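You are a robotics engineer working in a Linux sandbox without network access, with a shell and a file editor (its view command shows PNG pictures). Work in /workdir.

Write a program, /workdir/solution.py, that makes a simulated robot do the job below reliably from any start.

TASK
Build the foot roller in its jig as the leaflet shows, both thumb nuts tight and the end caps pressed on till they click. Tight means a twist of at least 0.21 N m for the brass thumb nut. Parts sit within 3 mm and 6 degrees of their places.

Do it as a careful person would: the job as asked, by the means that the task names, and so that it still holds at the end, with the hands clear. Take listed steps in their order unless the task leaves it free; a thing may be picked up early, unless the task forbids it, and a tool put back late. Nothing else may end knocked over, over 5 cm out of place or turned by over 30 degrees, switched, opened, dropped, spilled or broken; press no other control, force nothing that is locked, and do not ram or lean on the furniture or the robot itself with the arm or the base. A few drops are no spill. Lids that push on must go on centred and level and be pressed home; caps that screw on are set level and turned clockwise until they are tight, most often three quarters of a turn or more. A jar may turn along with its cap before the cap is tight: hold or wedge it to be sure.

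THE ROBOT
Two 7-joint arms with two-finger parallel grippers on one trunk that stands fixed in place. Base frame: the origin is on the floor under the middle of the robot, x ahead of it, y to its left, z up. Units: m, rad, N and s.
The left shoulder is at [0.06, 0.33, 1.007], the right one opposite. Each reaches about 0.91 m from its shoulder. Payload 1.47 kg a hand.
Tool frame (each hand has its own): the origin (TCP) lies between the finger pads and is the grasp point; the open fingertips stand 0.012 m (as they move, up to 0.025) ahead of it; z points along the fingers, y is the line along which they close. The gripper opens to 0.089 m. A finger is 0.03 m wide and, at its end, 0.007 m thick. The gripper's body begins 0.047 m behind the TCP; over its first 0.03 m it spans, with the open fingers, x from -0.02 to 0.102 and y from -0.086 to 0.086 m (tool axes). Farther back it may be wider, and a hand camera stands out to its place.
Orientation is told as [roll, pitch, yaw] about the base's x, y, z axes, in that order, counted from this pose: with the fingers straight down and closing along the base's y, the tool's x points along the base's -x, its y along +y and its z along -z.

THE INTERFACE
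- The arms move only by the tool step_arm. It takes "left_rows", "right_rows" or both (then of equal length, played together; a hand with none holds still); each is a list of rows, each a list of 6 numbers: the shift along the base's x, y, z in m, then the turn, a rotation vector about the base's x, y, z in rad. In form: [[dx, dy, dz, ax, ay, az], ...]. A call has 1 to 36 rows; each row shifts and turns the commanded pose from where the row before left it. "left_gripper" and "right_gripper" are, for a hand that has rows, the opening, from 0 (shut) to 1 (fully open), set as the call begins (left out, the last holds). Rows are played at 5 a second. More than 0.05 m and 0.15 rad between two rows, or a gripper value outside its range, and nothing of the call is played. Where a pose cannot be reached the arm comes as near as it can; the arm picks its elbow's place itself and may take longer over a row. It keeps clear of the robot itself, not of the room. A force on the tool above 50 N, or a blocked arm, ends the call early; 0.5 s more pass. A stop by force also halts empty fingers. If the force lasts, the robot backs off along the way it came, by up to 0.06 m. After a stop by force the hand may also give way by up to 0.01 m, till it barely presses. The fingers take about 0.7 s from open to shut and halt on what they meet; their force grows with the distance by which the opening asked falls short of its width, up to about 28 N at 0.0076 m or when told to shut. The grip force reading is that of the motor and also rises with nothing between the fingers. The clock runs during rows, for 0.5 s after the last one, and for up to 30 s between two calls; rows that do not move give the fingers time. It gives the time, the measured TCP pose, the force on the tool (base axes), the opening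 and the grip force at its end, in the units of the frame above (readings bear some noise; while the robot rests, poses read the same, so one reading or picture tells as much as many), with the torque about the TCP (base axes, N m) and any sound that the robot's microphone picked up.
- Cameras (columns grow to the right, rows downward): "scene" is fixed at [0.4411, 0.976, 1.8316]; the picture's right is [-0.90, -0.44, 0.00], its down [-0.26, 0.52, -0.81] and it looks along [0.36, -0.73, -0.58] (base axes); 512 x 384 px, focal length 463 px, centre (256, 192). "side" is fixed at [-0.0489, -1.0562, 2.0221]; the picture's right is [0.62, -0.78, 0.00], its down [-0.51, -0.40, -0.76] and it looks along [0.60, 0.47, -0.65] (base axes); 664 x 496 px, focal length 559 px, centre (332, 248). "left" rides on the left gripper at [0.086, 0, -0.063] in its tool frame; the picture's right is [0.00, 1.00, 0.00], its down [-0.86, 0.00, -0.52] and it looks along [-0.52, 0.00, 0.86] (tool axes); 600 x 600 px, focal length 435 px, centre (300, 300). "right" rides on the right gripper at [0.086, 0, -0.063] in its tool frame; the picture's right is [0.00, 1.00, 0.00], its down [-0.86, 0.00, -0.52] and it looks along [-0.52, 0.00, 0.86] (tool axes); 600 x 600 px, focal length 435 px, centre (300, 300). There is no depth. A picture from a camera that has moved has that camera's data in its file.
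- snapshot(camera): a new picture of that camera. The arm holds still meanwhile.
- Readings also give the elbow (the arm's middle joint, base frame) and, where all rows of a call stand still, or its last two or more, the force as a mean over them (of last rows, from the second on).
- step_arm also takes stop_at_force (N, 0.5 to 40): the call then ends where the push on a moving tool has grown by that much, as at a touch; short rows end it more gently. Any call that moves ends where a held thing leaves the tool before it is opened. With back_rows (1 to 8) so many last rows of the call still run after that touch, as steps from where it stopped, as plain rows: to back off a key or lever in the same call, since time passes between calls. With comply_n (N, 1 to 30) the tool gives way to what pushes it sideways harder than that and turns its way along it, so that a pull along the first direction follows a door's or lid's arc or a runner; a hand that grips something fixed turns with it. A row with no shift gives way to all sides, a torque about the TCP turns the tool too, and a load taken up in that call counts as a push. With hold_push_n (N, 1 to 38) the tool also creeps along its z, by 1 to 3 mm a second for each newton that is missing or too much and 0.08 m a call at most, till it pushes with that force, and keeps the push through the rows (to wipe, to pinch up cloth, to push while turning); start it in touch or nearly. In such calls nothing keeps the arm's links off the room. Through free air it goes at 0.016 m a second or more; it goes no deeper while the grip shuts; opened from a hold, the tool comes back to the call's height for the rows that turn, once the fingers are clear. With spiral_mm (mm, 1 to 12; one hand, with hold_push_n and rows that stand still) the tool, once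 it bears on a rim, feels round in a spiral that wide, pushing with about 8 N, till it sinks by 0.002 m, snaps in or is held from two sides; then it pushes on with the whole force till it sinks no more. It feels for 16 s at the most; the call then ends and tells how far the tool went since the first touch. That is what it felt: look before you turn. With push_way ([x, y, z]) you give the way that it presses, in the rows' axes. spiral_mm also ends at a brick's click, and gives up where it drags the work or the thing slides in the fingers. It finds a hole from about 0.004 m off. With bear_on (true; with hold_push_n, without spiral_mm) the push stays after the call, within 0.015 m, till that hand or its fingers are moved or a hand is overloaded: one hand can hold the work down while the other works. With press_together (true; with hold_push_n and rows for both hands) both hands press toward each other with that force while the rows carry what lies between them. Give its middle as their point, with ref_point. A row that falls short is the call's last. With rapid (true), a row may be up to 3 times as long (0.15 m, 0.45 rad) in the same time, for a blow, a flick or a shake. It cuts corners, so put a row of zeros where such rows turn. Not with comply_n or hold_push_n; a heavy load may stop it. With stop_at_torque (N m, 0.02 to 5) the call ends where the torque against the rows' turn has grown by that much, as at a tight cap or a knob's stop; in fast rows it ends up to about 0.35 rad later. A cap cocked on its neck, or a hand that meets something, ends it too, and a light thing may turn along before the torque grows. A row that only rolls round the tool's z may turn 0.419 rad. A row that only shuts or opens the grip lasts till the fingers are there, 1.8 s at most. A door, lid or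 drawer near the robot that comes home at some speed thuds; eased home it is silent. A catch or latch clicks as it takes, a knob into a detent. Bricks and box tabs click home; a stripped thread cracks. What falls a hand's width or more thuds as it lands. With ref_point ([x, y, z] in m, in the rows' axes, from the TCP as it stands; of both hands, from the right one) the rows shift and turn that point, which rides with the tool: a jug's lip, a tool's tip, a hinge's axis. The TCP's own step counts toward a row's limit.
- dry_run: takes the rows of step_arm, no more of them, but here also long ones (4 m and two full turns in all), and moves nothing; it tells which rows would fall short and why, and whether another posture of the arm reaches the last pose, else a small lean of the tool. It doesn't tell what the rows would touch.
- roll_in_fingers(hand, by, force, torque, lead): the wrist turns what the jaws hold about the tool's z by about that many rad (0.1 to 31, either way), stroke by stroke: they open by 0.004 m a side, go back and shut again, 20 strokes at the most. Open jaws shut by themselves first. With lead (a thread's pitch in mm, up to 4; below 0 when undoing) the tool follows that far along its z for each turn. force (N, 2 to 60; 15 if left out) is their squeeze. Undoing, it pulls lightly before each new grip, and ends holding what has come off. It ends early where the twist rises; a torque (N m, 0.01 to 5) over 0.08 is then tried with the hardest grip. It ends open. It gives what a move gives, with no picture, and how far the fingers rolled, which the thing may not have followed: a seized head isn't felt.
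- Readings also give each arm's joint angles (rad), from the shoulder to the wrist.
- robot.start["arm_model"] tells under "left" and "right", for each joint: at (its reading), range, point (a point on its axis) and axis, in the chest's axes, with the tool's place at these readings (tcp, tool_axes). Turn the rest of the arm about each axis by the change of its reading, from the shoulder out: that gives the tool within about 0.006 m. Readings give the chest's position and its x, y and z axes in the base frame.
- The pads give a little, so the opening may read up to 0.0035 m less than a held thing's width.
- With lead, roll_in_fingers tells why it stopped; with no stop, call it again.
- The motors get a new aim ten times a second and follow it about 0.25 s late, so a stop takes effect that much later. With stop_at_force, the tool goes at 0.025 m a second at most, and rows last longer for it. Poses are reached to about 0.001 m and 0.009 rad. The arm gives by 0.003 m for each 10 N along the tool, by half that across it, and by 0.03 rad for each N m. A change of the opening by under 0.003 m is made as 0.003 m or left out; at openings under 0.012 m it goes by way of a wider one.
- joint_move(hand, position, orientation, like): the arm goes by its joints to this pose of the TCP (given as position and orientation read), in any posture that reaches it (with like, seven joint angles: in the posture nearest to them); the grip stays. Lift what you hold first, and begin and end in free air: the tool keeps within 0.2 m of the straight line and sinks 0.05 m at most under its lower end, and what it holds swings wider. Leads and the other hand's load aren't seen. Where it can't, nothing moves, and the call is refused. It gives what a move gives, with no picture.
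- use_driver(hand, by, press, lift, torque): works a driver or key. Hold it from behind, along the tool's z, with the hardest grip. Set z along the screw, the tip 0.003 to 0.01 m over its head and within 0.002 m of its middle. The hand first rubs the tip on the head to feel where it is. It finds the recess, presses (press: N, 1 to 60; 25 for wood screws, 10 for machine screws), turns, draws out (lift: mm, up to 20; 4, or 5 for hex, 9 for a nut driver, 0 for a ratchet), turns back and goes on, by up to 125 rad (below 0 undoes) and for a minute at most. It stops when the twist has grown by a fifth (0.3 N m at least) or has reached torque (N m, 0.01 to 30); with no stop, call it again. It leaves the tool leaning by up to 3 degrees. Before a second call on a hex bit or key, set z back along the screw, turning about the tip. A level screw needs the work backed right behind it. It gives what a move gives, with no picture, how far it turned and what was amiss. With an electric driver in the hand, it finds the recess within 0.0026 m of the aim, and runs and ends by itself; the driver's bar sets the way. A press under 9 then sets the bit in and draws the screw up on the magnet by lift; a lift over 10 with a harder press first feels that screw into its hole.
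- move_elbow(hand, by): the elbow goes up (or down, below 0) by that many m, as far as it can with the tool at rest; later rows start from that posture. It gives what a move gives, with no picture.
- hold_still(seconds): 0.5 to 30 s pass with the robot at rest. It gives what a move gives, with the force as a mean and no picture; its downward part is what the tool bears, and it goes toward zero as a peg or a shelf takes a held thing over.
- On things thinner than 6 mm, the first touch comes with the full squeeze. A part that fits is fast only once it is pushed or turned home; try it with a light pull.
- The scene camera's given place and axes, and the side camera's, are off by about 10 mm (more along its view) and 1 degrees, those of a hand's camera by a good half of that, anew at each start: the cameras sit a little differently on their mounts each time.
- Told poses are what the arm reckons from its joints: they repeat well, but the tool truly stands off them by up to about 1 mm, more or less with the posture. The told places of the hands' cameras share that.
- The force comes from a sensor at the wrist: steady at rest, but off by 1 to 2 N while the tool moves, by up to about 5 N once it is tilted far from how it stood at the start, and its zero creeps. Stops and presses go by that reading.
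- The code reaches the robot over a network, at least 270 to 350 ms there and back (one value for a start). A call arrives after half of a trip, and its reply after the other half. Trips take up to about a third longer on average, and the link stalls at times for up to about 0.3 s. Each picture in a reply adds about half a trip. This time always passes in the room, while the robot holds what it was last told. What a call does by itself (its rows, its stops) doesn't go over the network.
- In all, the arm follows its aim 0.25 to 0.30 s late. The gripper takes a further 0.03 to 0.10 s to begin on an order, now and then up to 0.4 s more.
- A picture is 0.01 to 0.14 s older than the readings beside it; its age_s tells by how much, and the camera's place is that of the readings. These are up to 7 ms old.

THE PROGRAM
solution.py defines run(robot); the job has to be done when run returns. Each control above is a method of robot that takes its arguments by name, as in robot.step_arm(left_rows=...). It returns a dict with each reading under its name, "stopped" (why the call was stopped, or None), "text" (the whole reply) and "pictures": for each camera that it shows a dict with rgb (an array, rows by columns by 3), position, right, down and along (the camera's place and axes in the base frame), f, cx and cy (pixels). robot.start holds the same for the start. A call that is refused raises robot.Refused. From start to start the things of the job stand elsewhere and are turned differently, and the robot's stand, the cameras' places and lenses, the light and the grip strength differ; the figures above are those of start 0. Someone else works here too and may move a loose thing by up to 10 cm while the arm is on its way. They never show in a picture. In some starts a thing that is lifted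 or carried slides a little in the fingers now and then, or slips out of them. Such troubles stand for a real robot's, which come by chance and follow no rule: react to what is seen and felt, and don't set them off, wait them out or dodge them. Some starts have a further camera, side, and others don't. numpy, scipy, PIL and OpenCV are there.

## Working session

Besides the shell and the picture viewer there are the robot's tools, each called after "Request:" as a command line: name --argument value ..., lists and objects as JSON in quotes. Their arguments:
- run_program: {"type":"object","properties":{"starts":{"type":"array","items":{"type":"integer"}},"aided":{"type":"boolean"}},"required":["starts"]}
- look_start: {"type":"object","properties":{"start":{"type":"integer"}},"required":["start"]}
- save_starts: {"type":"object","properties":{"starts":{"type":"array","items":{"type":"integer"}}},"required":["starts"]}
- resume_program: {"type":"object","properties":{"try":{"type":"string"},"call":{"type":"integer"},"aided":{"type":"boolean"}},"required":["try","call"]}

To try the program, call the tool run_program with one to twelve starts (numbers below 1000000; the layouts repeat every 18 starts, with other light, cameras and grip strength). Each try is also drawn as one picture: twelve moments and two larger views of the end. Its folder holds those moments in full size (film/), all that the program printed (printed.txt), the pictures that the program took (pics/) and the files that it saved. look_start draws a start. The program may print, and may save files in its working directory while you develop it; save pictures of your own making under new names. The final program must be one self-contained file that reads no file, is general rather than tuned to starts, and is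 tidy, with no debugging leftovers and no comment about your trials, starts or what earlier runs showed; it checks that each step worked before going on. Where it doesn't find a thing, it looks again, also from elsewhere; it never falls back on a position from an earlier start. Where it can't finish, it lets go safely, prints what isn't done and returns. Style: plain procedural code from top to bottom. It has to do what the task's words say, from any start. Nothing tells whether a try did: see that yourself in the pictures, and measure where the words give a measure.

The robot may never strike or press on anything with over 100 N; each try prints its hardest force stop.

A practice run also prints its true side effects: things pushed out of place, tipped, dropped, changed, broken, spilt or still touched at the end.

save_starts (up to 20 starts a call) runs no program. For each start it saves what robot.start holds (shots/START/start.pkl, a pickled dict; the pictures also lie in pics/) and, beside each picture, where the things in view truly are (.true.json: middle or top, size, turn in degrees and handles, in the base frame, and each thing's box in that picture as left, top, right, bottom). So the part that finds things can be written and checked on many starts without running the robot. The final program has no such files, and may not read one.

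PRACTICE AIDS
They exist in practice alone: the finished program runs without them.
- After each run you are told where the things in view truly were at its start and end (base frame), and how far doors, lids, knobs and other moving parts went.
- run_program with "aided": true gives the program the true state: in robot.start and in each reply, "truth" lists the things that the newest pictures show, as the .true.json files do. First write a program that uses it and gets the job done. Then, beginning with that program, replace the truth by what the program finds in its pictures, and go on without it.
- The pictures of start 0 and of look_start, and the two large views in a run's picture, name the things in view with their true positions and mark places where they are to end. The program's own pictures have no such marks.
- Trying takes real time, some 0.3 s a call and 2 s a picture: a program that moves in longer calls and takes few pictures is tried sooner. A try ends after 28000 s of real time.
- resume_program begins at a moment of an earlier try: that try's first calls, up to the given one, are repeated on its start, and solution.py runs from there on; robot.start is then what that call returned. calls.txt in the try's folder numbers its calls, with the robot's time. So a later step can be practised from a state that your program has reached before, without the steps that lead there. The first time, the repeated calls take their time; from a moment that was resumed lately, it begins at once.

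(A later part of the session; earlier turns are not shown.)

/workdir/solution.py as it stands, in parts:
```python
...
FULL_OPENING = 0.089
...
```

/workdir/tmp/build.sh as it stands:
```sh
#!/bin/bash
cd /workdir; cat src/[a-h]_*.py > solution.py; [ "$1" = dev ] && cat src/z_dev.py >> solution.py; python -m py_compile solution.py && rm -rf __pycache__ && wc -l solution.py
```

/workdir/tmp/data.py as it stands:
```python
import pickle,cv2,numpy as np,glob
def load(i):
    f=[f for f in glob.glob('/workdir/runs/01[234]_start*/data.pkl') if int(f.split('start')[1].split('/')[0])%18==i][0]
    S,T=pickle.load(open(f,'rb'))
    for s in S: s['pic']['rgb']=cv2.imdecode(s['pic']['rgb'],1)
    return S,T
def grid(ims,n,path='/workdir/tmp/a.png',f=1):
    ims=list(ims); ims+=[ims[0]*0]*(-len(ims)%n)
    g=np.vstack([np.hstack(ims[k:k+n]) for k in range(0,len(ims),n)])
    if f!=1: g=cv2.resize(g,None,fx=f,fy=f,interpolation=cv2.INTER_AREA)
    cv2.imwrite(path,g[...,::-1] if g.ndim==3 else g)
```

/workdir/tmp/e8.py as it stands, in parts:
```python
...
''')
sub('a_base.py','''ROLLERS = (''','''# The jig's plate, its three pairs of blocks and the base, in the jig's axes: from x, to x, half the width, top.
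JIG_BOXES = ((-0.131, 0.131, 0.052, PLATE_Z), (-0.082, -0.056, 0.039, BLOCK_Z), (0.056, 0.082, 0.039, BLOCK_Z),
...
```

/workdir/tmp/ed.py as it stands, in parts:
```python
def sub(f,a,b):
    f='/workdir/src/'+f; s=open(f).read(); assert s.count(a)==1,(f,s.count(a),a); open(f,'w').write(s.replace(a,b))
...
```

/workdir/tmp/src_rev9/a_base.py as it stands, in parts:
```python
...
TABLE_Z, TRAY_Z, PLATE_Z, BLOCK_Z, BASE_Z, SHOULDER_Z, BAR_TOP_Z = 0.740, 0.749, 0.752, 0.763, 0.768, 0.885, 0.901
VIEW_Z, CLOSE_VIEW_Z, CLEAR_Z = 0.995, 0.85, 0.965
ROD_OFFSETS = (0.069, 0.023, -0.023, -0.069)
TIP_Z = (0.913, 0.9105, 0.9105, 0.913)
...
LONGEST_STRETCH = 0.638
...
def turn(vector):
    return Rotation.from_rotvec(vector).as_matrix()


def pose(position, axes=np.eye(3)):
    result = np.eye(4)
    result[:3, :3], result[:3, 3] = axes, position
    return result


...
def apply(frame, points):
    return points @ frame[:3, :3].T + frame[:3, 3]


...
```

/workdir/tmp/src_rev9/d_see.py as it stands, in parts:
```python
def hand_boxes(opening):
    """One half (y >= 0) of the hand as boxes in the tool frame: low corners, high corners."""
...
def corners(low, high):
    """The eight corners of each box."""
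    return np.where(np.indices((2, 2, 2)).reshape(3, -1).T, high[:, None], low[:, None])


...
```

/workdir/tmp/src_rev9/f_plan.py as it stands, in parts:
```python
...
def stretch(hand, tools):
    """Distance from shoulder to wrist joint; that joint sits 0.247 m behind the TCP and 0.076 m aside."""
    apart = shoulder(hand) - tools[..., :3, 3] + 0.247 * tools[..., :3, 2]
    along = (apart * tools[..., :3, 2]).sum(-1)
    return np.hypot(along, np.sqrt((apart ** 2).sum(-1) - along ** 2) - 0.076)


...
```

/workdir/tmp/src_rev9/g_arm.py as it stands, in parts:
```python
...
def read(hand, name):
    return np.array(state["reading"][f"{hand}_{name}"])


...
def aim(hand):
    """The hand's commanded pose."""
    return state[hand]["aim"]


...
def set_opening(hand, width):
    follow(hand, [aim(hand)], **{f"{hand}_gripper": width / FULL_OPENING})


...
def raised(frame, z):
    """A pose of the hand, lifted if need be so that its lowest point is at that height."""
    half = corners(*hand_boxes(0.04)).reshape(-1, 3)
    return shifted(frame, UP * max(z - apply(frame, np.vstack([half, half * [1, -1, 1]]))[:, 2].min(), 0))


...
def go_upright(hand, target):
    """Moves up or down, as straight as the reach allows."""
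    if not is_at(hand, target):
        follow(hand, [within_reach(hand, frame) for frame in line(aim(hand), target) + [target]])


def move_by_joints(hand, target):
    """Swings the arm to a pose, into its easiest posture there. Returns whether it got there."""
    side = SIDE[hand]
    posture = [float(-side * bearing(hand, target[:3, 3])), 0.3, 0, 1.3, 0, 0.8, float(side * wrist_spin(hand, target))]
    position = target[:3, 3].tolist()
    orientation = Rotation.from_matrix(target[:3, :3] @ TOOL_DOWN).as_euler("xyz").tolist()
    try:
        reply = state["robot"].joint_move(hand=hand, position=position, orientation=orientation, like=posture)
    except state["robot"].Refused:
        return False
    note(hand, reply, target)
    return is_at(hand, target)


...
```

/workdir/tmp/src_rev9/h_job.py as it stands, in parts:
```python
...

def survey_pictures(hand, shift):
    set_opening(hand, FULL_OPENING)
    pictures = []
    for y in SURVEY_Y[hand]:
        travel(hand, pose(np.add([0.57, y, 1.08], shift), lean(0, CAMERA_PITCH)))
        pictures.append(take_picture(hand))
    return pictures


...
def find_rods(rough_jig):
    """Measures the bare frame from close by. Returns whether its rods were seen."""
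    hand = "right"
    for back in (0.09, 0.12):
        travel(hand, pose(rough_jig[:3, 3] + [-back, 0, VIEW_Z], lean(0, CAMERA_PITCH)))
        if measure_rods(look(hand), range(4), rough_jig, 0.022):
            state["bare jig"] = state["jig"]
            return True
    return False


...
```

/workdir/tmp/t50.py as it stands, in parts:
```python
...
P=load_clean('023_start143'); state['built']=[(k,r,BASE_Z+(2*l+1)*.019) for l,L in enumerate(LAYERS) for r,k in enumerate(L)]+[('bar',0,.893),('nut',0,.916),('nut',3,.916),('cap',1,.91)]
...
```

```bash
cd /workdir && cat src/f_plan.py; ls tmp | tr '\n' ' '; ls runs/*/log.txt | wc -l
```

```text
# ---------------------------------------------------------------- choosing grips

def shoulder(hand):
    return np.array(state["reading"]["chest position"]) + [0.06, 0.33 * SIDE[hand], 0]


def bearing(hand, places):
    """The heading from the shoulder to a place."""
    apart = places - shoulder(hand)
    return np.arctan2(apart[..., 1], apart[..., 0])


def wrist_spin(hand, tools):
    """How far the camera's side of the hand is turned from facing away from the shoulder."""
    spin = np.arctan2(tools[..., 0, 1], -tools[..., 1, 1]) - bearing(hand, tools[..., :3, 3])
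    return (spin + np.pi) % (2 * np.pi) - np.pi


def stretch(hand, tools):
    """Distance from shoulder to wrist joint; that joint sits 0.247 m behind the TCP and 0.076 m aside."""
    apart = shoulder(hand) - tools[..., :3, 3] + 0.247 * tools[..., :3, 2]
    along = (apart * tools[..., :3, 2]).sum(-1)
    return np.hypot(along, np.sqrt((apart ** 2).sum(-1) - along ** 2) - 0.076)


def strain(hand, tools):
    """How awkward poses are for an arm; infinite where it cannot take them or lift out of them."""
    reach = np.maximum(stretch(hand, tools), stretch(hand, pose(0.05 * UP) @ tools))
    spin, tilt = wrist_spin(hand, tools), np.arccos(np.clip(-tools[..., 2, 2], -1, 1))
    wrist = tools[..., :3, 3] - 0.247 * tools[..., :3, 2]
    possible = ((reach < LONGEST_STRETCH) & (np.abs(spin) + 0.7 * tilt < 2.7)
                & (wrist[..., 0] > 0.25) & (wrist[..., 2] - 0.076 * np.sin(tilt) > 0.855))
    for failed in state[hand]["failed"]:
        possible &= ((np.linalg.norm(tools[..., :2, 3] - failed[:2, 3], axis=-1) > 0.1)
                     | (np.linalg.norm(tools[..., :3, :3] - failed[:3, :3], axis=(-2, -1)) > 0.45))
    return np.where(possible, (np.maximum(reach - 0.58, 0) / 0.04) ** 2 + 0.4 * spin ** 2, np.inf)


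def height_maps(without=None, margin=4):
    """How high things stand on the table, widened by a narrow margin (mm) and by a generous one."""
    heights = np.where(state["tray"], TRAY_Z, TABLE_Z).astype(np.float32)
    loose = [apply(frame, outer_points(kind)) for kind, frame in state["loose"] if frame is not without]
    for points in sorted(jig_solids() + loose, key=lambda points: points[:, 2].max()):
        fill(heights, points, points[:, 2].max())
    heights = np.maximum(heights, TABLE_Z + np.minimum(6 * distance_inside(state["leaflet"]), 0.35))
    return cv2.dilate(heights, disc(margin)), cv2.dilate(heights, disc(10))


def hand_points(kind, spare):
    """Points all through the room that the hand takes up as it opens by spare round a part."""
    (low, high), (wide_low, wide_high) = hand_boxes(2 * SIZE[kind][0]), hand_boxes(2 * SIZE[kind][0] + spare)
    grids = [np.meshgrid(*[np.linspace(a, b, int((b - a) / 0.012) + 2) for a, b in zip(*box)])
             for box in zip(np.minimum(low, wide_low), np.maximum(high, wide_high))]
    half = np.vstack([np.stack(grid, -1).reshape(-1, 3) for grid in grids])
    return np.vstack([half, half * [1, -1, 1]])


def headroom(points, tools, heights):
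    """For each pose of the hand, how far these points of it stay above the things on the table."""
    placed = points @ tools[:, :3, :3].transpose(0, 2, 1) + tools[:, None, :3, 3]
    return (placed[..., 2] - heights[cell(placed)]).min(1)


def crowding(kind, tools, heights, spare):
    """A cost for each pose of a hand that opens by spare round a part; infinite where it meets something."""
    touches, is_close = (headroom(hand_points(kind, spare), tools, grid) < 0.0012 for grid in heights)
    return np.where(touches, np.inf, 1.5 * is_close)


def grip(kind, axes, bite, gap=None, along=0.0):
    """A part's pose in the tool frame when gripped with these tool axes.

    Its axis crosses the pads at bite behind the fingertips, and the fingers end at gap above its foot.
    """
    width = 2 * SIZE[kind][0]
    place = [along, 0, 0] - axes[:, 2] * (fingertip_z(width) - bite)
    if gap is not None:
        pad = corners(*hand_boxes(width))[0]
        place[2] = gap - SIZE[kind][1] - (np.vstack([pad, pad * [1, -1, 1]]) @ axes[2]).min()
    return np.linalg.inv(pose(place, axes))


def grips(kind):
    """All the grips for a kind of part, and a cost for each."""
    if kind == "bar":
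        choices = [(grip(kind, turn([roll, 0, 0]) @ lean(heading, tilt), 0.012, 0.0025, along),
                    3 * (tilt - 0.4) ** 2 + 15 * abs(along) + 40 * abs(roll))
                   for heading in (0, np.pi) for tilt in (-0.3, 0, 0.2, 0.4, 0.6, 0.8)
                   for along in (0, 0.046, -0.046) for roll in (0, 0.2, -0.2)]
    else:
        gap, least_bite = (0.01, 0.006) if kind in ROLLERS else (0.0025, 0.004)
        choices = [(grip(kind, lean(0, tilt), bite, gap), 4 * (abs(tilt) - 0.55) ** 2 + 2 * (tilt < 0) + extra)
                   for tilt in (0.4, 0.55, 0.7, 0.85, 0.95, 1.1, 1.22, 1.4, -0.65, -0.85, -1.05)
                   for bite, extra in ((np.clip(0.015 / abs(np.tan(tilt)), least_bite, 0.02), 0), (least_bite, 2))]
        choices.append((grip(kind, lean(0, np.pi / 2), 0.006), 2))
        if kind in ROLLERS:
            choices.append((grip(kind, turn([np.pi / 2, 0, 0]), 0.008), 2))
        else:
            choices += [(held @ UPSIDE_DOWN, cost + 600 * max(held[0, 3], 0)) for held, cost in choices]
    return np.array([held for held, _ in choices]), np.array([cost for _, cost in choices])


def alike(kind, frame):
    """The poses in which a part looks and works the same as in this one."""
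    if kind == "bar":
        return frame[None]
    x, y, z = frame[:3, 2]
    level = pose(frame[:3, 3], turn(UP * np.arctan2(y, x)) @ turn([0, np.arctan2(np.hypot(x, y), z), 0]))
    return np.array([level @ pose(np.zeros(3), turn(UP * spin) @ turn([flip, 0, 0]))
                     for flip in ((0, np.pi) if kind in ROLLERS else (0,)) for spin in np.arange(24) * np.pi / 12])


def hand_poses(hand, kind, frame, helds, heights, spare):
    """For each grip, the poses of the hand with the part at frame, and their costs."""
    tools = alike(kind, frame)[None] @ np.linalg.inv(helds)[:, None]
    costs = strain(hand, tools)
    for row_tools, row_costs in zip(tools, costs):
        possible = np.isfinite(row_costs)
        row_costs[possible] += crowding(kind, row_tools[possible], heights, spare)
    return tools, costs


def best_pose(hand, kind, frame, held, heights, spare, near=None):
    """The best pose of the hand with the part at frame, turned little from near if given; None without one."""
    (tools,), (costs,) = hand_poses(hand, kind, frame, held[None], heights, spare)
    if near is not None:
        costs += 20 * np.linalg.norm(tools[:, :3, :3] - near[:3, :3], axis=(1, 2))
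    return tools[costs.argmin()] if np.isfinite(costs.min()) else None


def resting(kind, place, axes):
    """The pose of a part that rests with these axes on the table or, if it overlaps one, on a tray or the plate."""
    outline = outer_points(kind) @ axes.T
    footprint = cell(place[:2] + outline[:, :2] * (1 if kind == "bar" else 0.5))
    ground = PLATE_Z if state["plate"][cell(place)] else TRAY_Z if state["tray"][footprint].any() else TABLE_Z
    return pose(np.r_[place[:2], ground - outline[:, 2].min()], axes)


def resting_places(kind, heights):
    """Poses in which a part can be laid down on the free table in front of the jig."""
    headings = [turn(UP * angle) for angle in np.arange(6 if kind in ROLLERS else 12) * np.pi / 6]
    postures = headings if kind == "bar" else [np.eye(3)] + [heading @ turn([0, np.pi / 2, 0]) for heading in headings]
    places = []
    for axes in postures:
        frames = [resting(kind, state["jig"][:2, 3] + offset, axes) for offset in RESTING_OFFSETS]
        outlines = [cell(apply(frame, outer_points(kind))) for frame in frames]
        places += [frame for frame, at in zip(frames, outlines)
                   if state["table"][at].all() and heights[1][at].max() < TABLE_Z + 0.001][:2]
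    return places


def plan_move(kind, frame, goal):
    """The hand and grip to take a part with, and where to lay it down if it takes two grips to the goal."""
    helds, ease = grips(kind)
    heights = height_maps(frame)

    def costs_at(place, spare):
        return np.array([hand_poses(hand, kind, place, helds, heights, spare)[1].min(1) for hand in SIDE])

    start, end = costs_at(frame, PICK_SPARE) + ease, costs_at(goal, PLACE_SPARE)
    askew, camera_below, from_below = np.abs(helds[:, 1, 2]) > 0.1, helds[:, 0, 2] < -0.35, helds[:, 2, 2] > -0.1
    end[:, askew | camera_below | from_below] = np.inf
    options = [(start + end, None)]
    if (start + end).min() > 8 and start.min() < np.inf:
        for place in resting_places(kind, heights):
            between = costs_at(place, PICK_SPARE)
            onward = (between + ease + end).min() + 4
            options.append((start + between + onward, place))
            if kind in ("nut", "cap") and onward < np.inf:
                above = shifted(place, 0.012 * UP)
                options.append((start + costs_at(above, PLACE_SPARE) + onward + 5, above))
    costs, place = min(options, key=lambda option: option[0].min())
    hand, choice = np.unravel_index(costs.argmin(), costs.shape)
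    return (list(SIDE)[hand], helds[choice], place) if np.isfinite(costs.min()) else None


def plan_pinch(kind, frame, margin):
    """A hand, its pose and its spare opening to catch a part that is hemmed in, by any side. None without one.

    The pose lies 3 mm farther ahead than the map allows: there is that much room under the side bar's edge.
    """
    upright, heights = resting(kind, frame[:3, 3], np.eye(3)), height_maps(frame, margin)
    options = []
    for bite, gap, spare, hand in product(np.arange(-4, 7, 2) / 1000, (0.0025, 0.007), (PICK_SPARE, 0.01), SIDE):
        helds = np.array([grip(kind, lean(0, tilt), bite, gap) for tilt in (0.55, 0.75, 0.93)])
        tools, costs = hand_poses(hand, kind, upright, helds, heights, spare)
        cost = costs.min() + 1000 * (gap - bite) - 300 * spare
        options.append((cost, hand, tools.reshape(-1, 4, 4)[costs.argmin()], spare))
    cost, hand, target, spare = min(options, key=lambda option: option[0])
    return (hand, shifted(target, 0.003 * np.cross(UP, target[:3, 1])), spare) if np.isfinite(cost) else None


def plan_plate_pinch(kind, frame):
    """Like plan_pinch, for a small part on the front of the jig's plate.

    With its camera turned away from the rollers, the hand can go down close along them.
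    """
    plate = at_height(state["jig"], PLATE_Z)
    along, out, _ = apply(np.linalg.inv(plate), frame[:3, 3])
    target = plate @ pose([along, 0.044, 0.0035], lean(np.pi / 2, -0.28)) @ pose([0, 0, -fingertip_z(0.02)])
    hands = [hand for hand in SIDE if stretch(hand, raised(target, CLEAR_Z)) < LONGEST_STRETCH]
    if not (hands and kind in ("nut", "cap") and abs(along) < 0.12 and 0.02 < out < 0.055):
        return None
    return min(hands, key=lambda hand: abs(wrist_spin(hand, target))), target, PICK_SPARE
a.png b.png ba.py ba2.py bias.pkl build.sh c1.txt c2.txt cal.pkl cal.py clean.py col.pkl col2.pkl data.py dev.py drop.pkl e1.py e6.py e7.py e8.py e9.py ed.py ends.py ex.pkl fg.py geo.py insp.pkl lib0.py m0.png m1.png mk_col.py mk_ex.py mk_small.py o1.txt o2.txt post_cap_o.pkl post_nut_g.pkl post_nut_o.pkl rec.py show.py skim.sh small.pkl sol_rev2_dev.py sol_rev4_dev.py sol_rev5_clean.py sol_rev5_dev.py sol_rev7_clean.py sol_rev8_clean.py sol_rev9_clean.py src_rev2 src_rev3 src_rev4 src_rev5 src_rev6 src_rev7 src_rev8 src_rev9 st160.txt st172.txt strip.pkl sumlog.py t10.py t11.py t12.py t13.py t14.py t15.py t16.py t17.py t18.py t19.py t2.py t20.py t21.py t22.py t23.py t24.py t25.py t26.py t27.py t3.py t30.py t31.py t32.py t33.py t34.py t35.py t36.py t37.py t38.py t39.py t4.py t40.py t41.py t42.py t43.py t44.py t45.py t46.py t47.py t48.py t49.py t5.py t50.py t51.py t52.py t53.py t54.py t55.py t56.py t57.py t58.py t59.py t6.py t60.py t61.py t62.py t63.py t64.py t65.py t66.py t7.py t8.py t9.py t_b2.py t_bias.py t_cal.py t_cal2.py t_col.py t_det.py t_drop.py t_fit.py t_lut.py t_ly.py t_plan.py t_prof.py t_rod.py truth.py v.py variants.py win.sh x_172.py x_drop.py x_plate.py x_rev.py xs.sh 94
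```

```bash
cd /workdir && tmp/build.sh && ls shots | head -50 | tr '\n' ' ' && cat > tmp/t67.py <<'EOF'
import pickle,glob,numpy as np
p=sorted(glob.glob('/workdir/shots/*/start.pkl'))[0]
s=pickle.load(open(p,'rb'))
m=s['arm_model']['right']
print(p, type(m)); print(m)
EOF
python tmp/t67.py; cat tmp/dev.py
```

```text
1472 solution.py
0 1 10 11 12 13 14 15 16 17 172 2 3 4 5 6 7 8 9 /workdir/shots/0/start.pkl <class 'dict'>
{'at': [-0.65712, -0.27646, -0.31346, 1.96158, -0.0843, 1.44478, 2.19196], 'range': [[-3.05433, 3.05433], [-2.02458, 2.05949], [-3.05433, 3.05433], [-0.05236, 3.15905], [-3.05433, 3.05433], [-1.65806, 3.10669], [-3.05433, 3.05433]], 'point': [[0.06, -0.33, 0.0], [0.06, -0.33, 0.0], [-0.0033, -0.2812, 0.2819], [0.0249, -0.3233, 0.2955], [0.2232, -0.6112, 0.3288], [0.2232, -0.6112, 0.3288], [0.2675, -0.6728, 0.2317]], 'axis': [[0.0, 0.0, 1.0], [0.6109, 0.7917, 0.0], [-0.216, 0.1667, 0.9621], [0.816, 0.572, 0.0841], [0.5781, -0.8061, -0.1265], [0.8127, 0.5827, 0.0007], [0.0001, 0.001, -1.0]], 'slides': [False, False, False, False, False, False, False], 'tcp': [0.2675, -0.6727, 0.0819], 'tool_axes': [[-1.0, -0.0008, -0.0001], [-0.0008, 1.0, 0.001], [0.0001, 0.001, -1.0]]}
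import sys,time,glob; sys.path.insert(0,'/workdir/tmp')
from data import *
exec(''.join(open(f).read() for f in sorted(glob.glob('/workdir/src/[a-h]_*.py'))))
np.set_printoptions(precision=3,suppress=True,linewidth=200)
cal=pickle.load(open('/workdir/tmp/cal.pkl','rb'))
def kind_of(n): return next((k for k in SIZE if k in n),None) if 'board' not in n else None
def setup(i):
    S,T=load(i)
    for h in SIDE: state[h]=dict(mount=cal[i,h][0],lookup=material_lookup(cal[i,h][1]),failed=[])
    state.update(tray=np.zeros(MAP_SHAPE,np.uint8),built=[],loose=[],reading={'chest position':[0,0,1.0067]})
    state['table']=np.zeros(MAP_SHAPE,np.uint8); state['leaflet']=np.zeros(MAP_SHAPE,np.uint8)
    for s in S: s['view']=make_view(s['hand'],s['pic'],s['width'])
    return S,T
def draw(s,kind,P,txt='',N=200):
    v=s['view']; c=P[:3,3]; u=project(v['camera'],435,c); r=(SIZE[kind][0]*1.9 if kind!='bar' else .12)*435/np.linalg.norm(v['camera'][:3,3]-c)
    k=2*r/N; im=cv2.warpAffine(s['pic']['rgb'],np.array([[k,0,u[0]-r],[0,k,u[1]-r]]),(N,N),flags=cv2.WARP_INVERSE_MAP|cv2.INTER_CUBIC)
    for f in (outline_points,hole_points):
        for q in (project(v['camera'],435,apply(P,f(kind,P,v)[0]))-u+r)/k: cv2.circle(im,(int(round(q[0])),int(round(q[1]))),0,(255,0,0),-1)
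    cv2.putText(im,txt,(2,12),0,.45,(255,0,255),1); return im
def true_of(s):
    return min([t for t in s['truth'] if t['name']==s['tag'][1]] or [None],key=lambda t:t and np.linalg.norm(np.subtract(t['centre'],s['tag'][2])))
```

```bash
cd /workdir && cat > tmp/fk.py <<'EOF'
import pickle,glob,numpy as np
exec(''.join(open(f).read() for f in sorted(glob.glob('/workdir/src/[a-h]_*.py'))))
np.set_printoptions(precision=3,suppress=True,linewidth=200)
S=pickle.load(open('/workdir/shots/172/start.pkl','rb'))
def fk(hand,q):
    m=S['arm_model'][hand]; T=np.eye(4)
    for a,p,ax,x in zip(m['at'],m['point'],m['axis'],q):
        p=np.array(p); T=T@pose(p)@pose(np.zeros(3),turn(np.array(ax)*(x-a)))@pose(-p)
    return pose(S['chest position'],np.array(S['chest axes']).T)@T@pose(m['tcp'],np.array(m['tool_axes']).T)
half=corners(*hand_boxes(0.036)).reshape(-1,3); HP=np.vstack([half,half*[1,-1,1]])
if __name__=='__main__':
    a=np.array([-0.55, 0.728, 1.084, 1.759, -0.707, 0.559, -0.017]); b=np.array([0.8,0.5,-0.3,1.5,-0.4,0.8,1.1])
    for s in np.linspace(0,1,11):
        T=fk('right',a+(b-a)*s); P=apply(T,HP)
        print('%.1f'%s,T[:3,3],T[:3,2],'low',P[P[:,2].argmin()])
EOF
python tmp/fk.py
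```

```text
0.0 [ 0.678 -0.069  0.939] [ 0.37   0.369 -0.852] low [ 0.66  -0.052  0.91 ]
0.1 [ 0.674 -0.063  0.907] [ 0.336  0.3   -0.893] low [ 0.687 -0.084  0.878]
0.2 [ 0.671 -0.06   0.884] [ 0.316  0.227 -0.921] low [ 0.68  -0.083  0.856]
0.3 [ 0.669 -0.058  0.87 ] [ 0.309  0.155 -0.939] low [ 0.653 -0.039  0.842]
0.4 [ 0.67  -0.057  0.864] [ 0.315  0.085 -0.945] low [ 0.655 -0.037  0.835]
0.5 [ 0.672 -0.056  0.867] [ 0.332  0.021 -0.943] low [ 0.66  -0.035  0.837]
0.6 [ 0.675 -0.053  0.878] [ 0.36  -0.035 -0.932] low [ 0.666 -0.032  0.848]
0.7 [ 0.678 -0.048  0.896] [ 0.395 -0.081 -0.915] low [ 0.673 -0.026  0.866]
0.8 [ 0.68  -0.041  0.922] [ 0.437 -0.116 -0.892] low [ 0.68  -0.019  0.891]
0.9 [ 0.681 -0.033  0.953] [ 0.482 -0.141 -0.865] low [ 0.685 -0.009  0.923]
1.0 [ 0.679 -0.022  0.989] [ 0.528 -0.154 -0.835] low [ 0.673 -0.046  0.96 ]
```

```bash
cd /workdir && cat > tmp/e10.py <<'EOF'
from ed import *
sub('a_base.py','VIEW_Z, CLOSE_VIEW_Z, CLEAR_Z = 0.995, 0.85, 0.965\n','VIEW_Z, CLOSE_VIEW_Z = 0.995, 0.85\n# A move by the joints may sink by 0.05 m; from this height the hand still clears the nuts on their rods.\nCLEAR_Z = 0.998\n')
sub('f_plan.py','stretch(hand, raised(target, CLEAR_Z)) < LONGEST_STRETCH','stretch(hand, raised(target, BAR_TOP_Z + 0.06)) < LONGEST_STRETCH')
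EOF
cat tmp/ed.py; cd tmp && python e10.py; cd .. && grep -n CLEAR_Z src/*.py; diff -r src tmp/src_rev9
```

```text
def sub(f,a,b):
    f='/workdir/src/'+f; s=open(f).read(); assert s.count(a)==1,(f,s.count(a),a); open(f,'w').write(s.replace(a,b))
def func(f,name,new):
    import re
    f='/workdir/src/'+f; s=open(f).read()
    m=re.search(r'^def '+name+r'\(.*?(?=^\n\n(?:def |# -)|\Z)',s,re.S|re.M); assert m,name
    new=new.strip('\n')
    open(f,'w').write(s[:m.start()]+new+'\n'+s[m.end():] if new else s[:m.start()]+s[m.end()+2:])
src/a_base.py:31:CLEAR_Z = 0.998
src/g_arm.py:137:    go_upright(hand, raised(aim(hand), CLEAR_Z))
src/g_arm.py:138:    above = within_reach(hand, raised(target, CLEAR_Z))
src/h_job.py:428:    go_upright(hand, raised(aim(hand), CLEAR_Z))
diff -r src/a_base.py tmp/src_rev9/a_base.py
29,31c29
< VIEW_Z, CLOSE_VIEW_Z = 0.995, 0.85
< # A move by the joints may sink by 0.05 m; from this height the hand still clears the nuts on their rods.
< CLEAR_Z = 0.998
---
> VIEW_Z, CLOSE_VIEW_Z, CLEAR_Z = 0.995, 0.85, 0.965
diff -r src/f_plan.py tmp/src_rev9/f_plan.py
203c203
<     hands = [hand for hand in SIDE if stretch(hand, raised(target, BAR_TOP_Z + 0.06)) < LONGEST_STRETCH]
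---
>     hands = [hand for hand in SIDE if stretch(hand, raised(target, CLEAR_Z)) < LONGEST_STRETCH]
```

```bash
cd /workdir && cat src/b_cam.py src/c_col.py src/d_see.py src/e_fit.py
```

```text
# ---------------------------------------------------------------- hand cameras

def told_camera(picture):
    return pose(picture["position"], np.c_[picture["right"], picture["down"], picture["along"]])


def project(camera, focal, points):
    seen = (points - camera[:3, 3]) @ camera[:3, :3]
    return seen[..., :2] / np.maximum(seen[..., 2:], 1e-3) * focal + 299.5


def pixels_of(view, points):
    return project(view["camera"], view["focal"], points)


def sample(image, pixels):
    return map_coordinates(image, [pixels[..., 1], pixels[..., 0]], order=1, mode="nearest")


def steps_along(image, pixels, normals, reach):
    """Offsets along each normal, and how steeply the image rises there."""
    offsets = np.arange(-reach - 3, reach + 3.1, 0.5)
    profiles = sample(image, pixels[:, None] + offsets[:, None] * normals[:, None])
    return offsets[6:-6], 2 * gaussian_filter1d(profiles, 2, axis=1, order=1)[:, 6:-6]


def peaks(offsets, scores):
    """Where each row of scores is highest, to a fraction of a step, and how high."""
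    best = np.clip(scores.argmax(1), 1, len(offsets) - 2)
    before, top, after = (scores[np.arange(len(scores)), best + k] for k in (-1, 0, 1))
    fraction = np.clip(0.5 * (before - after) / np.minimum(before - 2 * top + after, -1e-9), -1, 1)
    return offsets[best] + 0.5 * fraction, top


def finger_outline():
    """Points on the outline of the open fingers, and a step along it from each (tool frame)."""
    lines = [((0.0157, 0.0035, -0.0027), (0.0157, 0.0065, -0.0027), 8),
             ((0.0157, 0.0068, -0.004), (0.0157, 0.0068, -0.015), 16),
             ((0.0074, 0.0140, -0.023), (0.0074, 0.0140, -0.034), 16),
             ((-0.011, 0, -0.0015), (0.011, 0, -0.0015), 24),
             ((-0.0147, 0, -0.030), (-0.0147, 0, -0.007), 24)]
    points = np.vstack([np.linspace(a, b, n) for a, b, n in lines])
    points += [0, FULL_OPENING / 2, fingertip_z(FULL_OPENING)]
    steps = np.vstack([np.tile(unit(np.subtract(b, a)), (n, 1)) for a, b, n in lines]) * 1e-4
    return np.vstack([points, points * [1, -1, 1]]), np.vstack([steps, steps * [-1, 1, -1]])


def calibrate(pictures):
    """From pictures of the table past the open fingers: the camera's true mount and the table's colour."""
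    colours = np.vstack([p["rgb"][::4, ::4].reshape(-1, 3) for p in pictures]).astype(float)
    greenness = (2 * colours[:, 1] - colours[:, 0] - colours[:, 2]) / (colours.sum(1) + 150)
    low, high = np.percentile(greenness, [60, 92])
    table = np.median(colours[(greenness >= low) & (greenness <= high)], axis=0)

    grey = np.percentile([p["rgb"].mean(2) for p in pictures], 65, axis=0) / table.mean()
    grey, focal = np.minimum(grey, 0.8), pictures[0]["f"]
    points, steps = finger_outline()

    def mount(error):
        return pose(CAMERA_AT + CAMERA_AXES @ error[:3], CAMERA_AXES @ turn(error[3:6]))

    def outline(error):
        pixels = project(mount(error), focal, points)
        along = unit(project(mount(error), focal, points + steps) - pixels)
        return pixels, along[:, ::-1] * [1, -1]

    def contrast(error):
        pixels, normals = outline(error)
        return np.mean(sample(grey, pixels + 5 * normals) - sample(grey, pixels - 5 * normals))

    lateral = np.arange(-0.012, 0.0121, 0.0015)
    error = max((np.array([x, y, z, 0, 0, 0, 0.3]) for x in lateral for y in lateral
                 for z in np.arange(-0.024, 0.025, 0.004)), key=contrast)
    for reach in (10, 6, 3, 2, 2):
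        pixels, normals = outline(error)
        offsets, strength = peaks(*steps_along(grey, pixels, normals, reach))
        edges = pixels + offsets[:, None] * normals
        good = (strength > 0.03) & (pixels.min(1) > 6) & (pixels.max(1) < 593)

        def misfit(trial):
            apart = ((project(mount(trial), focal, points) - edges) * normals).sum(1) + trial[6]
            return np.r_[apart[good], trial[3:6] / 0.004, trial[6] / 0.5]

        error = least_squares(misfit, error, loss="soft_l1", f_scale=reach / 10, x_scale="jac").x
    return mount(error), table, np.mean(np.abs(misfit(error)) < 0.7) * good.mean()


# Shades of each material, dark to bright, as multiples of the table's colour.
PALETTE = {
    "table": [(0.45, 0.47, 0.45), (1.0, 1.0, 1.0), (1.16, 1.16, 1.17)],
    "white": [(0.85, 0.72, 0.78), (1.17, 0.99, 1.08), (1.93, 1.6, 1.8)],
    "black": [(0.03, 0.03, 0.03), (0.17, 0.14, 0.18), (0.43, 0.38, 0.45), (0.72, 0.62, 0.72)],
    "ribbed": [(0.8, 0.53, 0.34), (1.26, 0.88, 0.73), (1.51, 1.1, 0.96), (1.96, 1.44, 1.31), (2.0, 1.55, 1.52),
               (1.22, 0.93, 0.89)],
    "studded": [(0.22, 0.12, 0.03), (0.4, 0.21, 0.08), (0.54, 0.32, 0.22), (0.73, 0.48, 0.45), (1.08, 0.76, 0.74)],
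    "jade": [(0.08, 0.26, 0.13), (0.4, 0.68, 0.51), (0.71, 1.03, 0.86), (1.1, 1.38, 1.26)],
    "brass": [(0.61, 0.4, 0.06), (0.77, 0.51, 0.12), (1.07, 0.73, 0.31), (1.47, 1.04, 0.66), (2.1, 1.43, 0.85)],
}
MATERIALS = list(PALETTE)


def material_lookup(table):
    """For each colour, in steps of four grey levels, the material that it is nearest to."""
    def tone(rgb):
        logs = np.log(rgb + 15)
        return np.c_[logs[:, 0] - logs[:, 1], logs[:, 2] - logs[:, 1], 0.25 * logs[:, 1]]

    lines = [np.vstack([np.linspace(a, b, 30) for a, b in zip(line, line[1:])]) for line in PALETTE.values()]
    labels = np.repeat(np.arange(len(lines), dtype=np.uint8), [len(line) for line in lines])
    shades = np.minimum(np.vstack(lines) * table, 255)
    distinct = (labels == MATERIALS.index("white")) | (shades.min(1) < 215)
    colours = np.indices((64, 64, 64)).reshape(3, -1).T * 4 + 1.5
    return labels[distinct][cKDTree(tone(shades[distinct])).query(tone(colours))[1]].reshape(64, 64, 64)


def hand_boxes(opening):
    """One half (y >= 0) of the hand as boxes in the tool frame: low corners, high corners."""
    pad, tip = opening / 2, fingertip_z(opening)
    boxes = np.array([[(-0.0150, pad, tip - 0.038), (0.0160, pad + 0.007, tip)],
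                      [(-0.0085, pad, tip - 0.040), (0.0085, pad + 0.014, tip - 0.018)],
                      [(-0.0130, pad - 0.006, -0.047), (0.0130, pad + 0.034, tip - 0.036)],
                      [(-0.0200, 0, -0.080), (0.0400, 0.080, -0.047)],
                      [(0, 0, -0.120), (0.1100, 0.050, -0.047)],
                      [(-0.0450, 0, -0.300), (0.0450, 0.050, -0.075)]])
    return boxes[:, 0], boxes[:, 1]


def corners(low, high):
    """The eight corners of each box."""
    return np.where(np.indices((2, 2, 2)).reshape(3, -1).T, high[:, None], low[:, None])


def make_view(hand, picture, opening):
    """A picture with its true camera pose and each pixel's material (-1 where a finger hides it)."""
    mount, lookup = state[hand]["mount"], state[hand]["lookup"]
    smooth = cv2.GaussianBlur(picture["rgb"], (0, 0), 0.8)
    material = lookup[tuple(np.moveaxis(smooth // 4, 2, 0))].astype(np.int8)
    for box in corners(*hand_boxes(opening))[:3]:
        for side in (1, -1):
            pixels = project(mount, picture["f"], box * [1, side, 1])
            cv2.fillConvexPoly(material, cv2.convexHull(np.round(pixels).astype(np.int32)), -1)
    contrast = np.sqrt(sum((slope ** 2).sum(2) for slope in np.gradient(smooth.astype(np.float32), axis=(0, 1))))
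    return {"camera": told_camera(picture) @ state[hand]["tool from camera"] @ mount, "focal": picture["f"],
            "material": material, "contrast": contrast, "light": np.log(smooth.mean(2) + 20)}


def made_of(material, *names):
    return np.isin(material, [MATERIALS.index(name) for name in names]).astype(np.uint8)


def disc(radius):
    return cv2.getStructuringElement(cv2.MORPH_ELLIPSE, (2 * radius + 1, 2 * radius + 1))


# ---------------------------------------------------------------- finding things on the table

def plan_view(view, z):
    """The view's materials laid out on a level plane, a millimetre to a cell (-1 where unseen)."""
    camera, focal = view["camera"], view["focal"]
    cell_to_ray = np.c_[[0, 0.001, 0], [0.001, 0, 0], np.r_[MAP_CORNER, z] - camera[:3, 3]]
    lens = np.array([[focal, 0, 299.5], [0, focal, 299.5], [0, 0, 1]])
    return cv2.warpPerspective(view["material"].astype(np.int16), lens @ camera[:3, :3].T @ cell_to_ray,
                               MAP_SHAPE[::-1], flags=cv2.INTER_NEAREST | cv2.WARP_INVERSE_MAP, borderValue=-1)


def patches(mask, least=1, most=np.inf):
    """The places (x, y) of the cells of each connected patch of a map."""
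    _, labels, boxes, _ = cv2.connectedComponentsWithStats(mask.astype(np.uint8))
    return [MAP_CORNER + 0.001 * (np.argwhere(labels[top:top + rows, left:left + columns] == k) + [top, left])
            for k, (left, top, columns, rows, area) in enumerate(boxes) if k and least <= area <= most]


def cell(places):
    """Index of the map cells at these places."""
    index = np.round((np.asarray(places)[..., :2] - MAP_CORNER) * 1000).astype(int)
    return tuple(np.moveaxis(np.clip(index, 0, np.array(MAP_SHAPE) - 1), -1, 0))


def fill(grid, places, value):
    """Sets the cells of a map within the hull of these places."""
    cv2.fillConvexPoly(grid, cv2.convexHull(np.stack(cell(places)[::-1], 1).astype(np.int32)), value)


def middle_and_extent(places):
    """A patch's middle, length, width and the heading of its length."""
    middle, (length, width), degrees = cv2.minAreaRect(places.astype(np.float32))
    return np.array(middle), max(length, width), min(length, width), np.radians(degrees + 90 * (width > length))


def find_jig(view):
    """Rough pose of the wooden base on the dark plate, or None."""
    plan = plan_view(view, BASE_Z)
    wood = cv2.morphologyEx(made_of(plan, "ribbed"), cv2.MORPH_OPEN, disc(2))
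    for places in patches(cv2.morphologyEx(wood, cv2.MORPH_CLOSE, disc(6)), 6000):
        middle, length, width, heading = middle_and_extent(places)
        jig = pose(np.r_[middle, 0], turn(UP * (heading % np.pi)))
        border = [[x, y, 0] for x in np.linspace(-0.1, 0.1, 21) for y in (-0.042, 0.042)]
        if 0.19 < length < 0.26 and width < 0.08 and made_of(plan, "black")[cell(apply(jig, border))].mean() > 0.4:
            return jig
    return None


def extend_maps(view):
    """Notes what the view shows of the table, the trays and the leaflet that stands behind the jig."""
    plan = plan_view(view, TRAY_Z)
    green = patches(cv2.erode(made_of(plan, "table"), disc(5)), 8000)
    if green:
        fill(state["table"], np.vstack(green + patches(state["table"])), 1)
    for places in patches(cv2.morphologyEx(made_of(plan, "white"), cv2.MORPH_OPEN, disc(2)), 800):
        if state["table"][cell(places)].any() and places[:, 0].max() > state["jig"][0, 3] + 0.17:
            fill(state["leaflet"], places, 1)
        elif state["table"][cell(places)].mean() > 0.5:
            fill(state["tray"], places, 1)


def jig_solids():
    """Corner points of the jig's plate, its blocks, the base, the rods and each part that is built in."""
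    starts, ends, halves, tops = np.transpose(JIG_BOXES)
    boxes = corners(np.c_[starts, -halves, np.full_like(tops, TABLE_Z)], np.c_[ends, halves, tops])
    rods = [np.vstack([ring(radius, BASE_Z), ring(radius, top)]) + [x, 0, 0]
            for x, tip in zip(ROD_OFFSETS, TIP_Z) for radius, top in ((0.0045, SHOULDER_Z), (0.003, tip))]
    built = [apply(seat(*entry), outer_points(entry[0])) for entry in state["built"]]
    return [apply(at_height(state["jig"], 0), points) for points in list(boxes) + rods] + built


def seat(kind, rod, z):
    """The pose of a part on a rod (the bar: on all of them) with its middle at that height."""
    return state["jig"] @ pose([0 if kind == "bar" else ROD_OFFSETS[rod], 0, z])


def masked(view, solids):
    """The view with the material -2 wherever these solids show."""
    material = view["material"].copy()
    for points in solids:
        pixels = np.clip(pixels_of(view, points), -9999, 9999)
        cv2.fillConvexPoly(material, cv2.convexHull(pixels.astype(np.int32)), -2)
    return dict(view, material=material)


def distance_inside(mask):
    return cv2.distanceTransform(mask.astype(np.uint8), cv2.DIST_L2, 5) / 1000


def find_parts(view):
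    """Loose parts in a view as (kind, rough pose). A black cap cannot be told from the jig's plate."""
    wanted, by_plate = state["table"] & ~cv2.dilate(state["leaflet"], disc(5)), cv2.dilate(state["plate"], disc(10))
    found = []
    for kind, (radius, half_height) in SIZE.items():
        plan = plan_view(masked(view, jig_solids()[0 if kind == "cap" else 4:]), TRAY_Z + 1.15 * half_height)
        margin = distance_inside((plan >= 0) | (plan == -2) & (kind in ROLLERS or by_plate))
        mask = cv2.morphologyEx(made_of(plan, *MADE_OF[kind]), cv2.MORPH_OPEN, disc(1))
        mask = cv2.morphologyEx(mask, cv2.MORPH_CLOSE, disc(8 if kind == "bar" else 3))
        for hole in patches(1 - mask, most=300):
            mask[cell(hole)] = 1
        depth, ground = distance_inside(mask), made_of(plan, "table", "white") | state["plate"]
        least, most = HALF_WIDTH_SEEN[kind]
        for core in patches(depth > 0.75 * least, 4, 9000):
            middle, length, _, heading = middle_and_extent(core)
            if ((0.16 < length < 0.22 if kind == "bar" else length < 2.2 * radius)
                    and least < depth[cell(core)].max() < most and wanted[cell(middle)]
                    and margin[cell(core)].min() > 0.75 * least + 0.004
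                    and ground[cell(middle + ring(1.5 * radius, 0)[:, :2])].mean() > 0.3
                    and all(np.linalg.norm(middle - other[:2, 3]) > 0.02 for _, other in found)):
                found.append((kind, pose(np.r_[middle, TRAY_Z + half_height], turn(UP * heading))))
    return found


def find_cap_on_plate(view):
    """Rough pose of a cap that shows as a dark spot on the front of the jig's plate, or None."""
    spots = np.mgrid[-0.14:0.14:0.001, 0.015:0.06:0.001, 0:1][..., 0].transpose(1, 2, 0)
    spots = apply(at_height(state["jig"], PLATE_Z + SIZE["cap"][1]), spots)
    pixels = pixels_of(view, spots)
    light = sample(view["light"], pixels)
    black = sample(made_of(masked(view, jig_solids()[1:])["material"], *MADE_OF["cap"]).astype(float), pixels)
    around = gaussian_filter1d(light * black, 25, axis=0) / (gaussian_filter1d(black, 25, axis=0) + 1e-9)
    darkness = cv2.filter2D((around - light) * black, -1, disc(10) / disc(10).sum(), borderType=cv2.BORDER_CONSTANT)
    darkest = spots[np.unravel_index(darkness.argmax(), darkness.shape)]
    return resting("cap", darkest, np.eye(3)) if darkness.max() > 0.1 else None


def update_loose_parts(view):
    """Brings the list of loose parts up to date with what a view shows."""
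    found = find_parts(view)
    margin = distance_inside(plan_view(masked(view, jig_solids()), TRAY_Z + 0.01) >= 0)
    for kind, frame in state["loose"]:
        hidden = margin[cell(apply(frame, outer_points(kind)))].min() < 0.022
        if hidden and all(np.linalg.norm(frame[:2, 3] - other[:2, 3]) > 0.022 for _, other in found):
            found.append((kind, frame))
    state["loose"] = found


# ---------------------------------------------------------------- measuring a part

def outer_points(kind):
    """Points whose hull is the part's outline; z is a round part's axis, +x the bar's squarer end."""
    if kind != "bar":
        return np.vstack([ring(radius, z) for radius, z in PROFILE[kind]])
    return np.vstack([ring(radius - inset, z) + [end * (0.1075 - radius), side * (0.025 - radius), 0]
                      for end, radius in BAR_CORNERS for side in (1, -1) for inset, z in BAR_EDGE])


def in_sight(view, pixels):
    return map_coordinates(view["material"], pixels.T[::-1], order=0, cval=-1) >= 0


def outline_points(kind, frame, view):
    """Evenly spread points of the part (its own frame) on its outline in the view, with outward normals."""
    points = outer_points(kind)
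    pixels = pixels_of(view, apply(frame, points))
    order = cv2.convexHull(pixels.astype(np.float32), returnPoints=False).ravel()
    points, steps = points[np.r_[order, order[0]]], np.diff(pixels[np.r_[order, order[0]]], axis=0)
    travelled = np.r_[0, np.cumsum(np.linalg.norm(steps, axis=1))]
    wanted = np.linspace(0, travelled[-1], 160 if kind == "bar" else 72, endpoint=False)
    spread = np.stack([np.interp(wanted, travelled, column) for column in points.T], 1)
    return spread, unit(steps[np.searchsorted(travelled, wanted, "right") - 1])[:, ::-1] * [1, -1]


def hole_points(kind, frame, view):
    """Points round the holes that face the camera, with outward normals."""
    facing = unit(view["camera"][:3, 3] - frame[:3, 3]) @ frame[:3, 2]
    if kind not in HOLE or abs(facing) < 0.6:
        return np.zeros((0, 3)), np.zeros((0, 2))
    rim = ring(*HOLE[kind]) * [1, 1, np.sign(facing)]
    rings = np.array([rim + [x, 0, 0] for x in (ROD_OFFSETS if kind == "bar" else [0])])
    pixels = pixels_of(view, apply(frame, rings))
    return rings.reshape(-1, 3), unit(pixels - pixels.mean(1, keepdims=True)).reshape(-1, 2)


def outside_of(kind, view):
    """An image that rises from a part to what is behind it.

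    A nut's face may look like wood, but its rim does not; a cap mirrors the table's colour, but stays darker.
    """
    other = 1.0 - made_of(view["material"], *MADE_OF[kind])
    if kind == "nut":
        return cv2.GaussianBlur(other + 0.3 * made_of(view["material"], "ribbed"), (0, 0), 1.0)
    other = cv2.GaussianBlur(other, (0, 0), 2.5)
    return 0.4 * other + 0.8 * view["light"] if kind == "cap" else other


def bore_evidence(kind, frame, view):
    """Above zero if a nut or cap shows a dark bore in its foot, below zero if it shows one in its closed top."""
    facing = unit(view["camera"][:3, 3] - frame[:3, 3]) @ frame[:3, 2]
    rings = np.array([ring(radius, np.sign(facing) * SIZE[kind][1]) for radius in (0.002, 0.0053)])
    inner, outer = np.median(sample(view["light"], pixels_of(view, apply(frame, rings))), axis=1)
    return -np.sign(facing) * np.clip(outer - inner - 0.1, 0, 0.2) * (abs(facing) > 0.3)


def sheen_evidence(frame, view):
    """Above zero if the light on a cap's side runs in bands along its axis."""
    facing = ring(1, 0) @ frame[:3, :3].T @ unit(view["camera"][:3, 3] - frame[:3, 3]) > 0.6
    if facing.sum() < 7:
        return 0
    side = np.array([ring(SIZE["cap"][0], z)[facing] for z in np.linspace(-0.005, 0.003, 5)])
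    light = sample(view["light"], pixels_of(view, apply(frame, side)))
    return light.mean(0).std() - 2 * light.std(0).mean()


def find_edges(kind, frame, view, outside, reach):
    """The part's visible outline and hole points, their normals, the edges near them, and which were found."""
    results = []
    scale = view["focal"] / np.linalg.norm(view["camera"][:3, 3] - frame[:3, 3])
    for features, image, least in ((outline_points, outside, 0.05), (hole_points, view["light"], 0.02)):
        points, normals = features(kind, frame, view)
        pixels = pixels_of(view, apply(frame, points))
        offsets, rise = steps_along(image, pixels, normals, max(3, round(reach * scale)))
        contrast = sample(view["contrast"], pixels[:, None] + offsets[:, None] * normals[:, None])
        offsets, _ = peaks(offsets, rise * contrast * (1 - 0.5 * (offsets / offsets[-1]) ** 2))
        edges = pixels + offsets[:, None] * normals
        found = (rise.max(1) > least) & in_sight(view, edges + 3 * normals)
        visible = in_sight(view, pixels + 3 * normals)
        results.append([column[visible] for column in (points, normals / scale, edges, found)])
    return [np.concatenate(columns) for columns in zip(*results)]


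def measure(kind, guess, views, spread, axes=np.eye(3), reach=0.009):
    """Fits a part's pose to views; spread says how far the guess may be off (3 shifts, 3 turns, in these axes).

    Returns the pose and the share of its visible outline that lies on edges.
    """
    outsides = [outside_of(kind, view) for view in views]

    def moved(change):
        shift, rotation = (change * spread).reshape(2, 3) @ axes.T
        return pose(guess[:3, 3] + shift, turn(rotation) @ guess[:3, :3])

    def gaps(change):
        frame = moved(change)
        return np.concatenate([((pixels_of(view, apply(frame, points)) - edges) * normals).sum(1)[found]
                               for view, (points, normals, edges, found) in zip(views, seen)])

    change = np.zeros(6)
    for within in (reach, reach, reach / 2, 0.003, 0.003, 0.0025):
        seen = [find_edges(kind, moved(change), view, outside, within) for view, outside in zip(views, outsides)]
        change = robust_step(gaps, change, within / 3)
    change = robust_step(gaps, change, 0.0003)
    visible = sum(len(points) for points, _, _, _ in seen)
    return moved(change), np.exp(-(gaps(change) / 0.0015) ** 2).sum() / max(visible, 30 * len(views))


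def measure_rods(view, rods, guess, within):
    """Fits the frame to the shiny tips of these rods and notes its pose. Returns whether they were seen."""
    spread = np.array([0.003, 0.003, 0.0004, 0.005])
    tips = np.array([[[ROD_OFFSETS[rod], 0, TIP_Z[rod]]] for rod in rods])
    rims = np.array([ring(TIP_RADII[rod], 0, 24) for rod in rods])

    def moved(change):
        *shift, yaw = change * spread
        return pose(guess[:3, 3] * [1, 1, 0] + shift, turn(UP * yaw) @ guess[:3, :3])

    def pixels_at(change, size, shifts=0):
        return pixels_of(view, apply(moved(change), tips + size * rims) + shifts)

    shifts = np.mgrid[-within:within:0.0005, -within:within:0.0005, 0:1].reshape(3, -1, 1, 1).transpose(1, 2, 3, 0)
    starts = [np.array([0, 0, 0, yaw]) for yaw in ([0] if len(rods) == 1 else np.arange(-6, 6.1, 1.5))]
    shine = np.array([np.percentile(sample(view["light"], pixels_at(start, 0.6, shifts))
                                    - sample(view["light"], pixels_at(start, 1.4, shifts)), 25, axis=-1)
                      for start in starts])
    total = np.sqrt(np.maximum(shine, 0)).sum(2)
    start, shift = np.unravel_index(total.argmax(), total.shape)
    bright = shine[start, shift] > 0.04
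    if bright.sum() < (len(rods) + 1) // 2:
        return False
    tips, rims = tips[bright], rims[bright]
    change = starts[start] + np.r_[shifts[shift, 0, 0] / spread[:3], 0]
    for reach in (2, 1.5):
        pixels = pixels_at(change, 1).reshape(-1, 2)
        normals = unit(pixels_at(change, 1.2).reshape(-1, 2) - pixels)
        offsets, rise = steps_along(view["light"], pixels, normals, reach)
        edges = pixels + peaks(offsets, -rise)[0][:, None] * normals
        change = robust_step(lambda trial: ((pixels_at(trial, 1).reshape(-1, 2) - edges) * normals).sum(1), change, 2.0)
    state["jig"] = moved(change)
    return True
```

```bash
cd /workdir && cat > tmp/e11.py <<'EOF'
from ed import *
sub('g_arm.py','''def move_by_joints(hand, target):''','''def lift_clear(hand):
    go_upright(hand, raised(aim(hand), CLEAR_Z))


def move_by_joints(hand, target):''')
sub('g_arm.py','''    go_upright(hand, raised(aim(hand), CLEAR_Z))
    above =''','''    lift_clear(hand)
    above =''')
sub('h_job.py','''    go_upright(hand, raised(aim(hand), CLEAR_Z))
''','''    lift_clear(hand)
''')
sub('h_job.py','''def survey_pictures(hand, shift):
''','''def survey_pictures(hand, shift):
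    lift_clear(hand)
''')
sub('h_job.py','''    hand = "right"
    set_opening(hand, FULL_OPENING)
''','''    hand = "right"
    lift_clear(hand)
    set_opening(hand, FULL_OPENING)
''')
EOF
cd tmp && python e11.py; cd .. && tmp/build.sh && awk 'length>120' solution.py | wc -l && python - <<'EOF'
import re
s=open('/workdir/solution.py').read()
print([s[:m.start()].count('\n') for m in re.finditer(r'\n{4,}',s)])
EOF
python -m pyflakes solution.py 2>&1 | head; sed -n 138,148p solution.py | cat -A | cut -c1-80
```

```text
1480 solution.py
0
[]
python3.13: No module named pyflakes
$
$
def fingertip_z(opening):$
    """How far the fingertips stand ahead of the TCP; the fingers swing on 55 mm
    return np.sqrt(0.055 ** 2 - (opening / 2 - 0.009) ** 2) - 0.0299$
$
$
# ---------------------------------------------------------------- hand cameras$
$
def told_camera(picture):$
    return pose(picture["position"], np.c_[picture["right"], picture["down"], pi
```

```bash
cd /workdir && rm -rf tmp/src_rev10 && cp -r src tmp/src_rev10 && cp solution.py tmp/sol_rev10_clean.py; df -h /workdir | tail -1
```

```text
/dev/vda        252G  9.5G   72G  12% /
```

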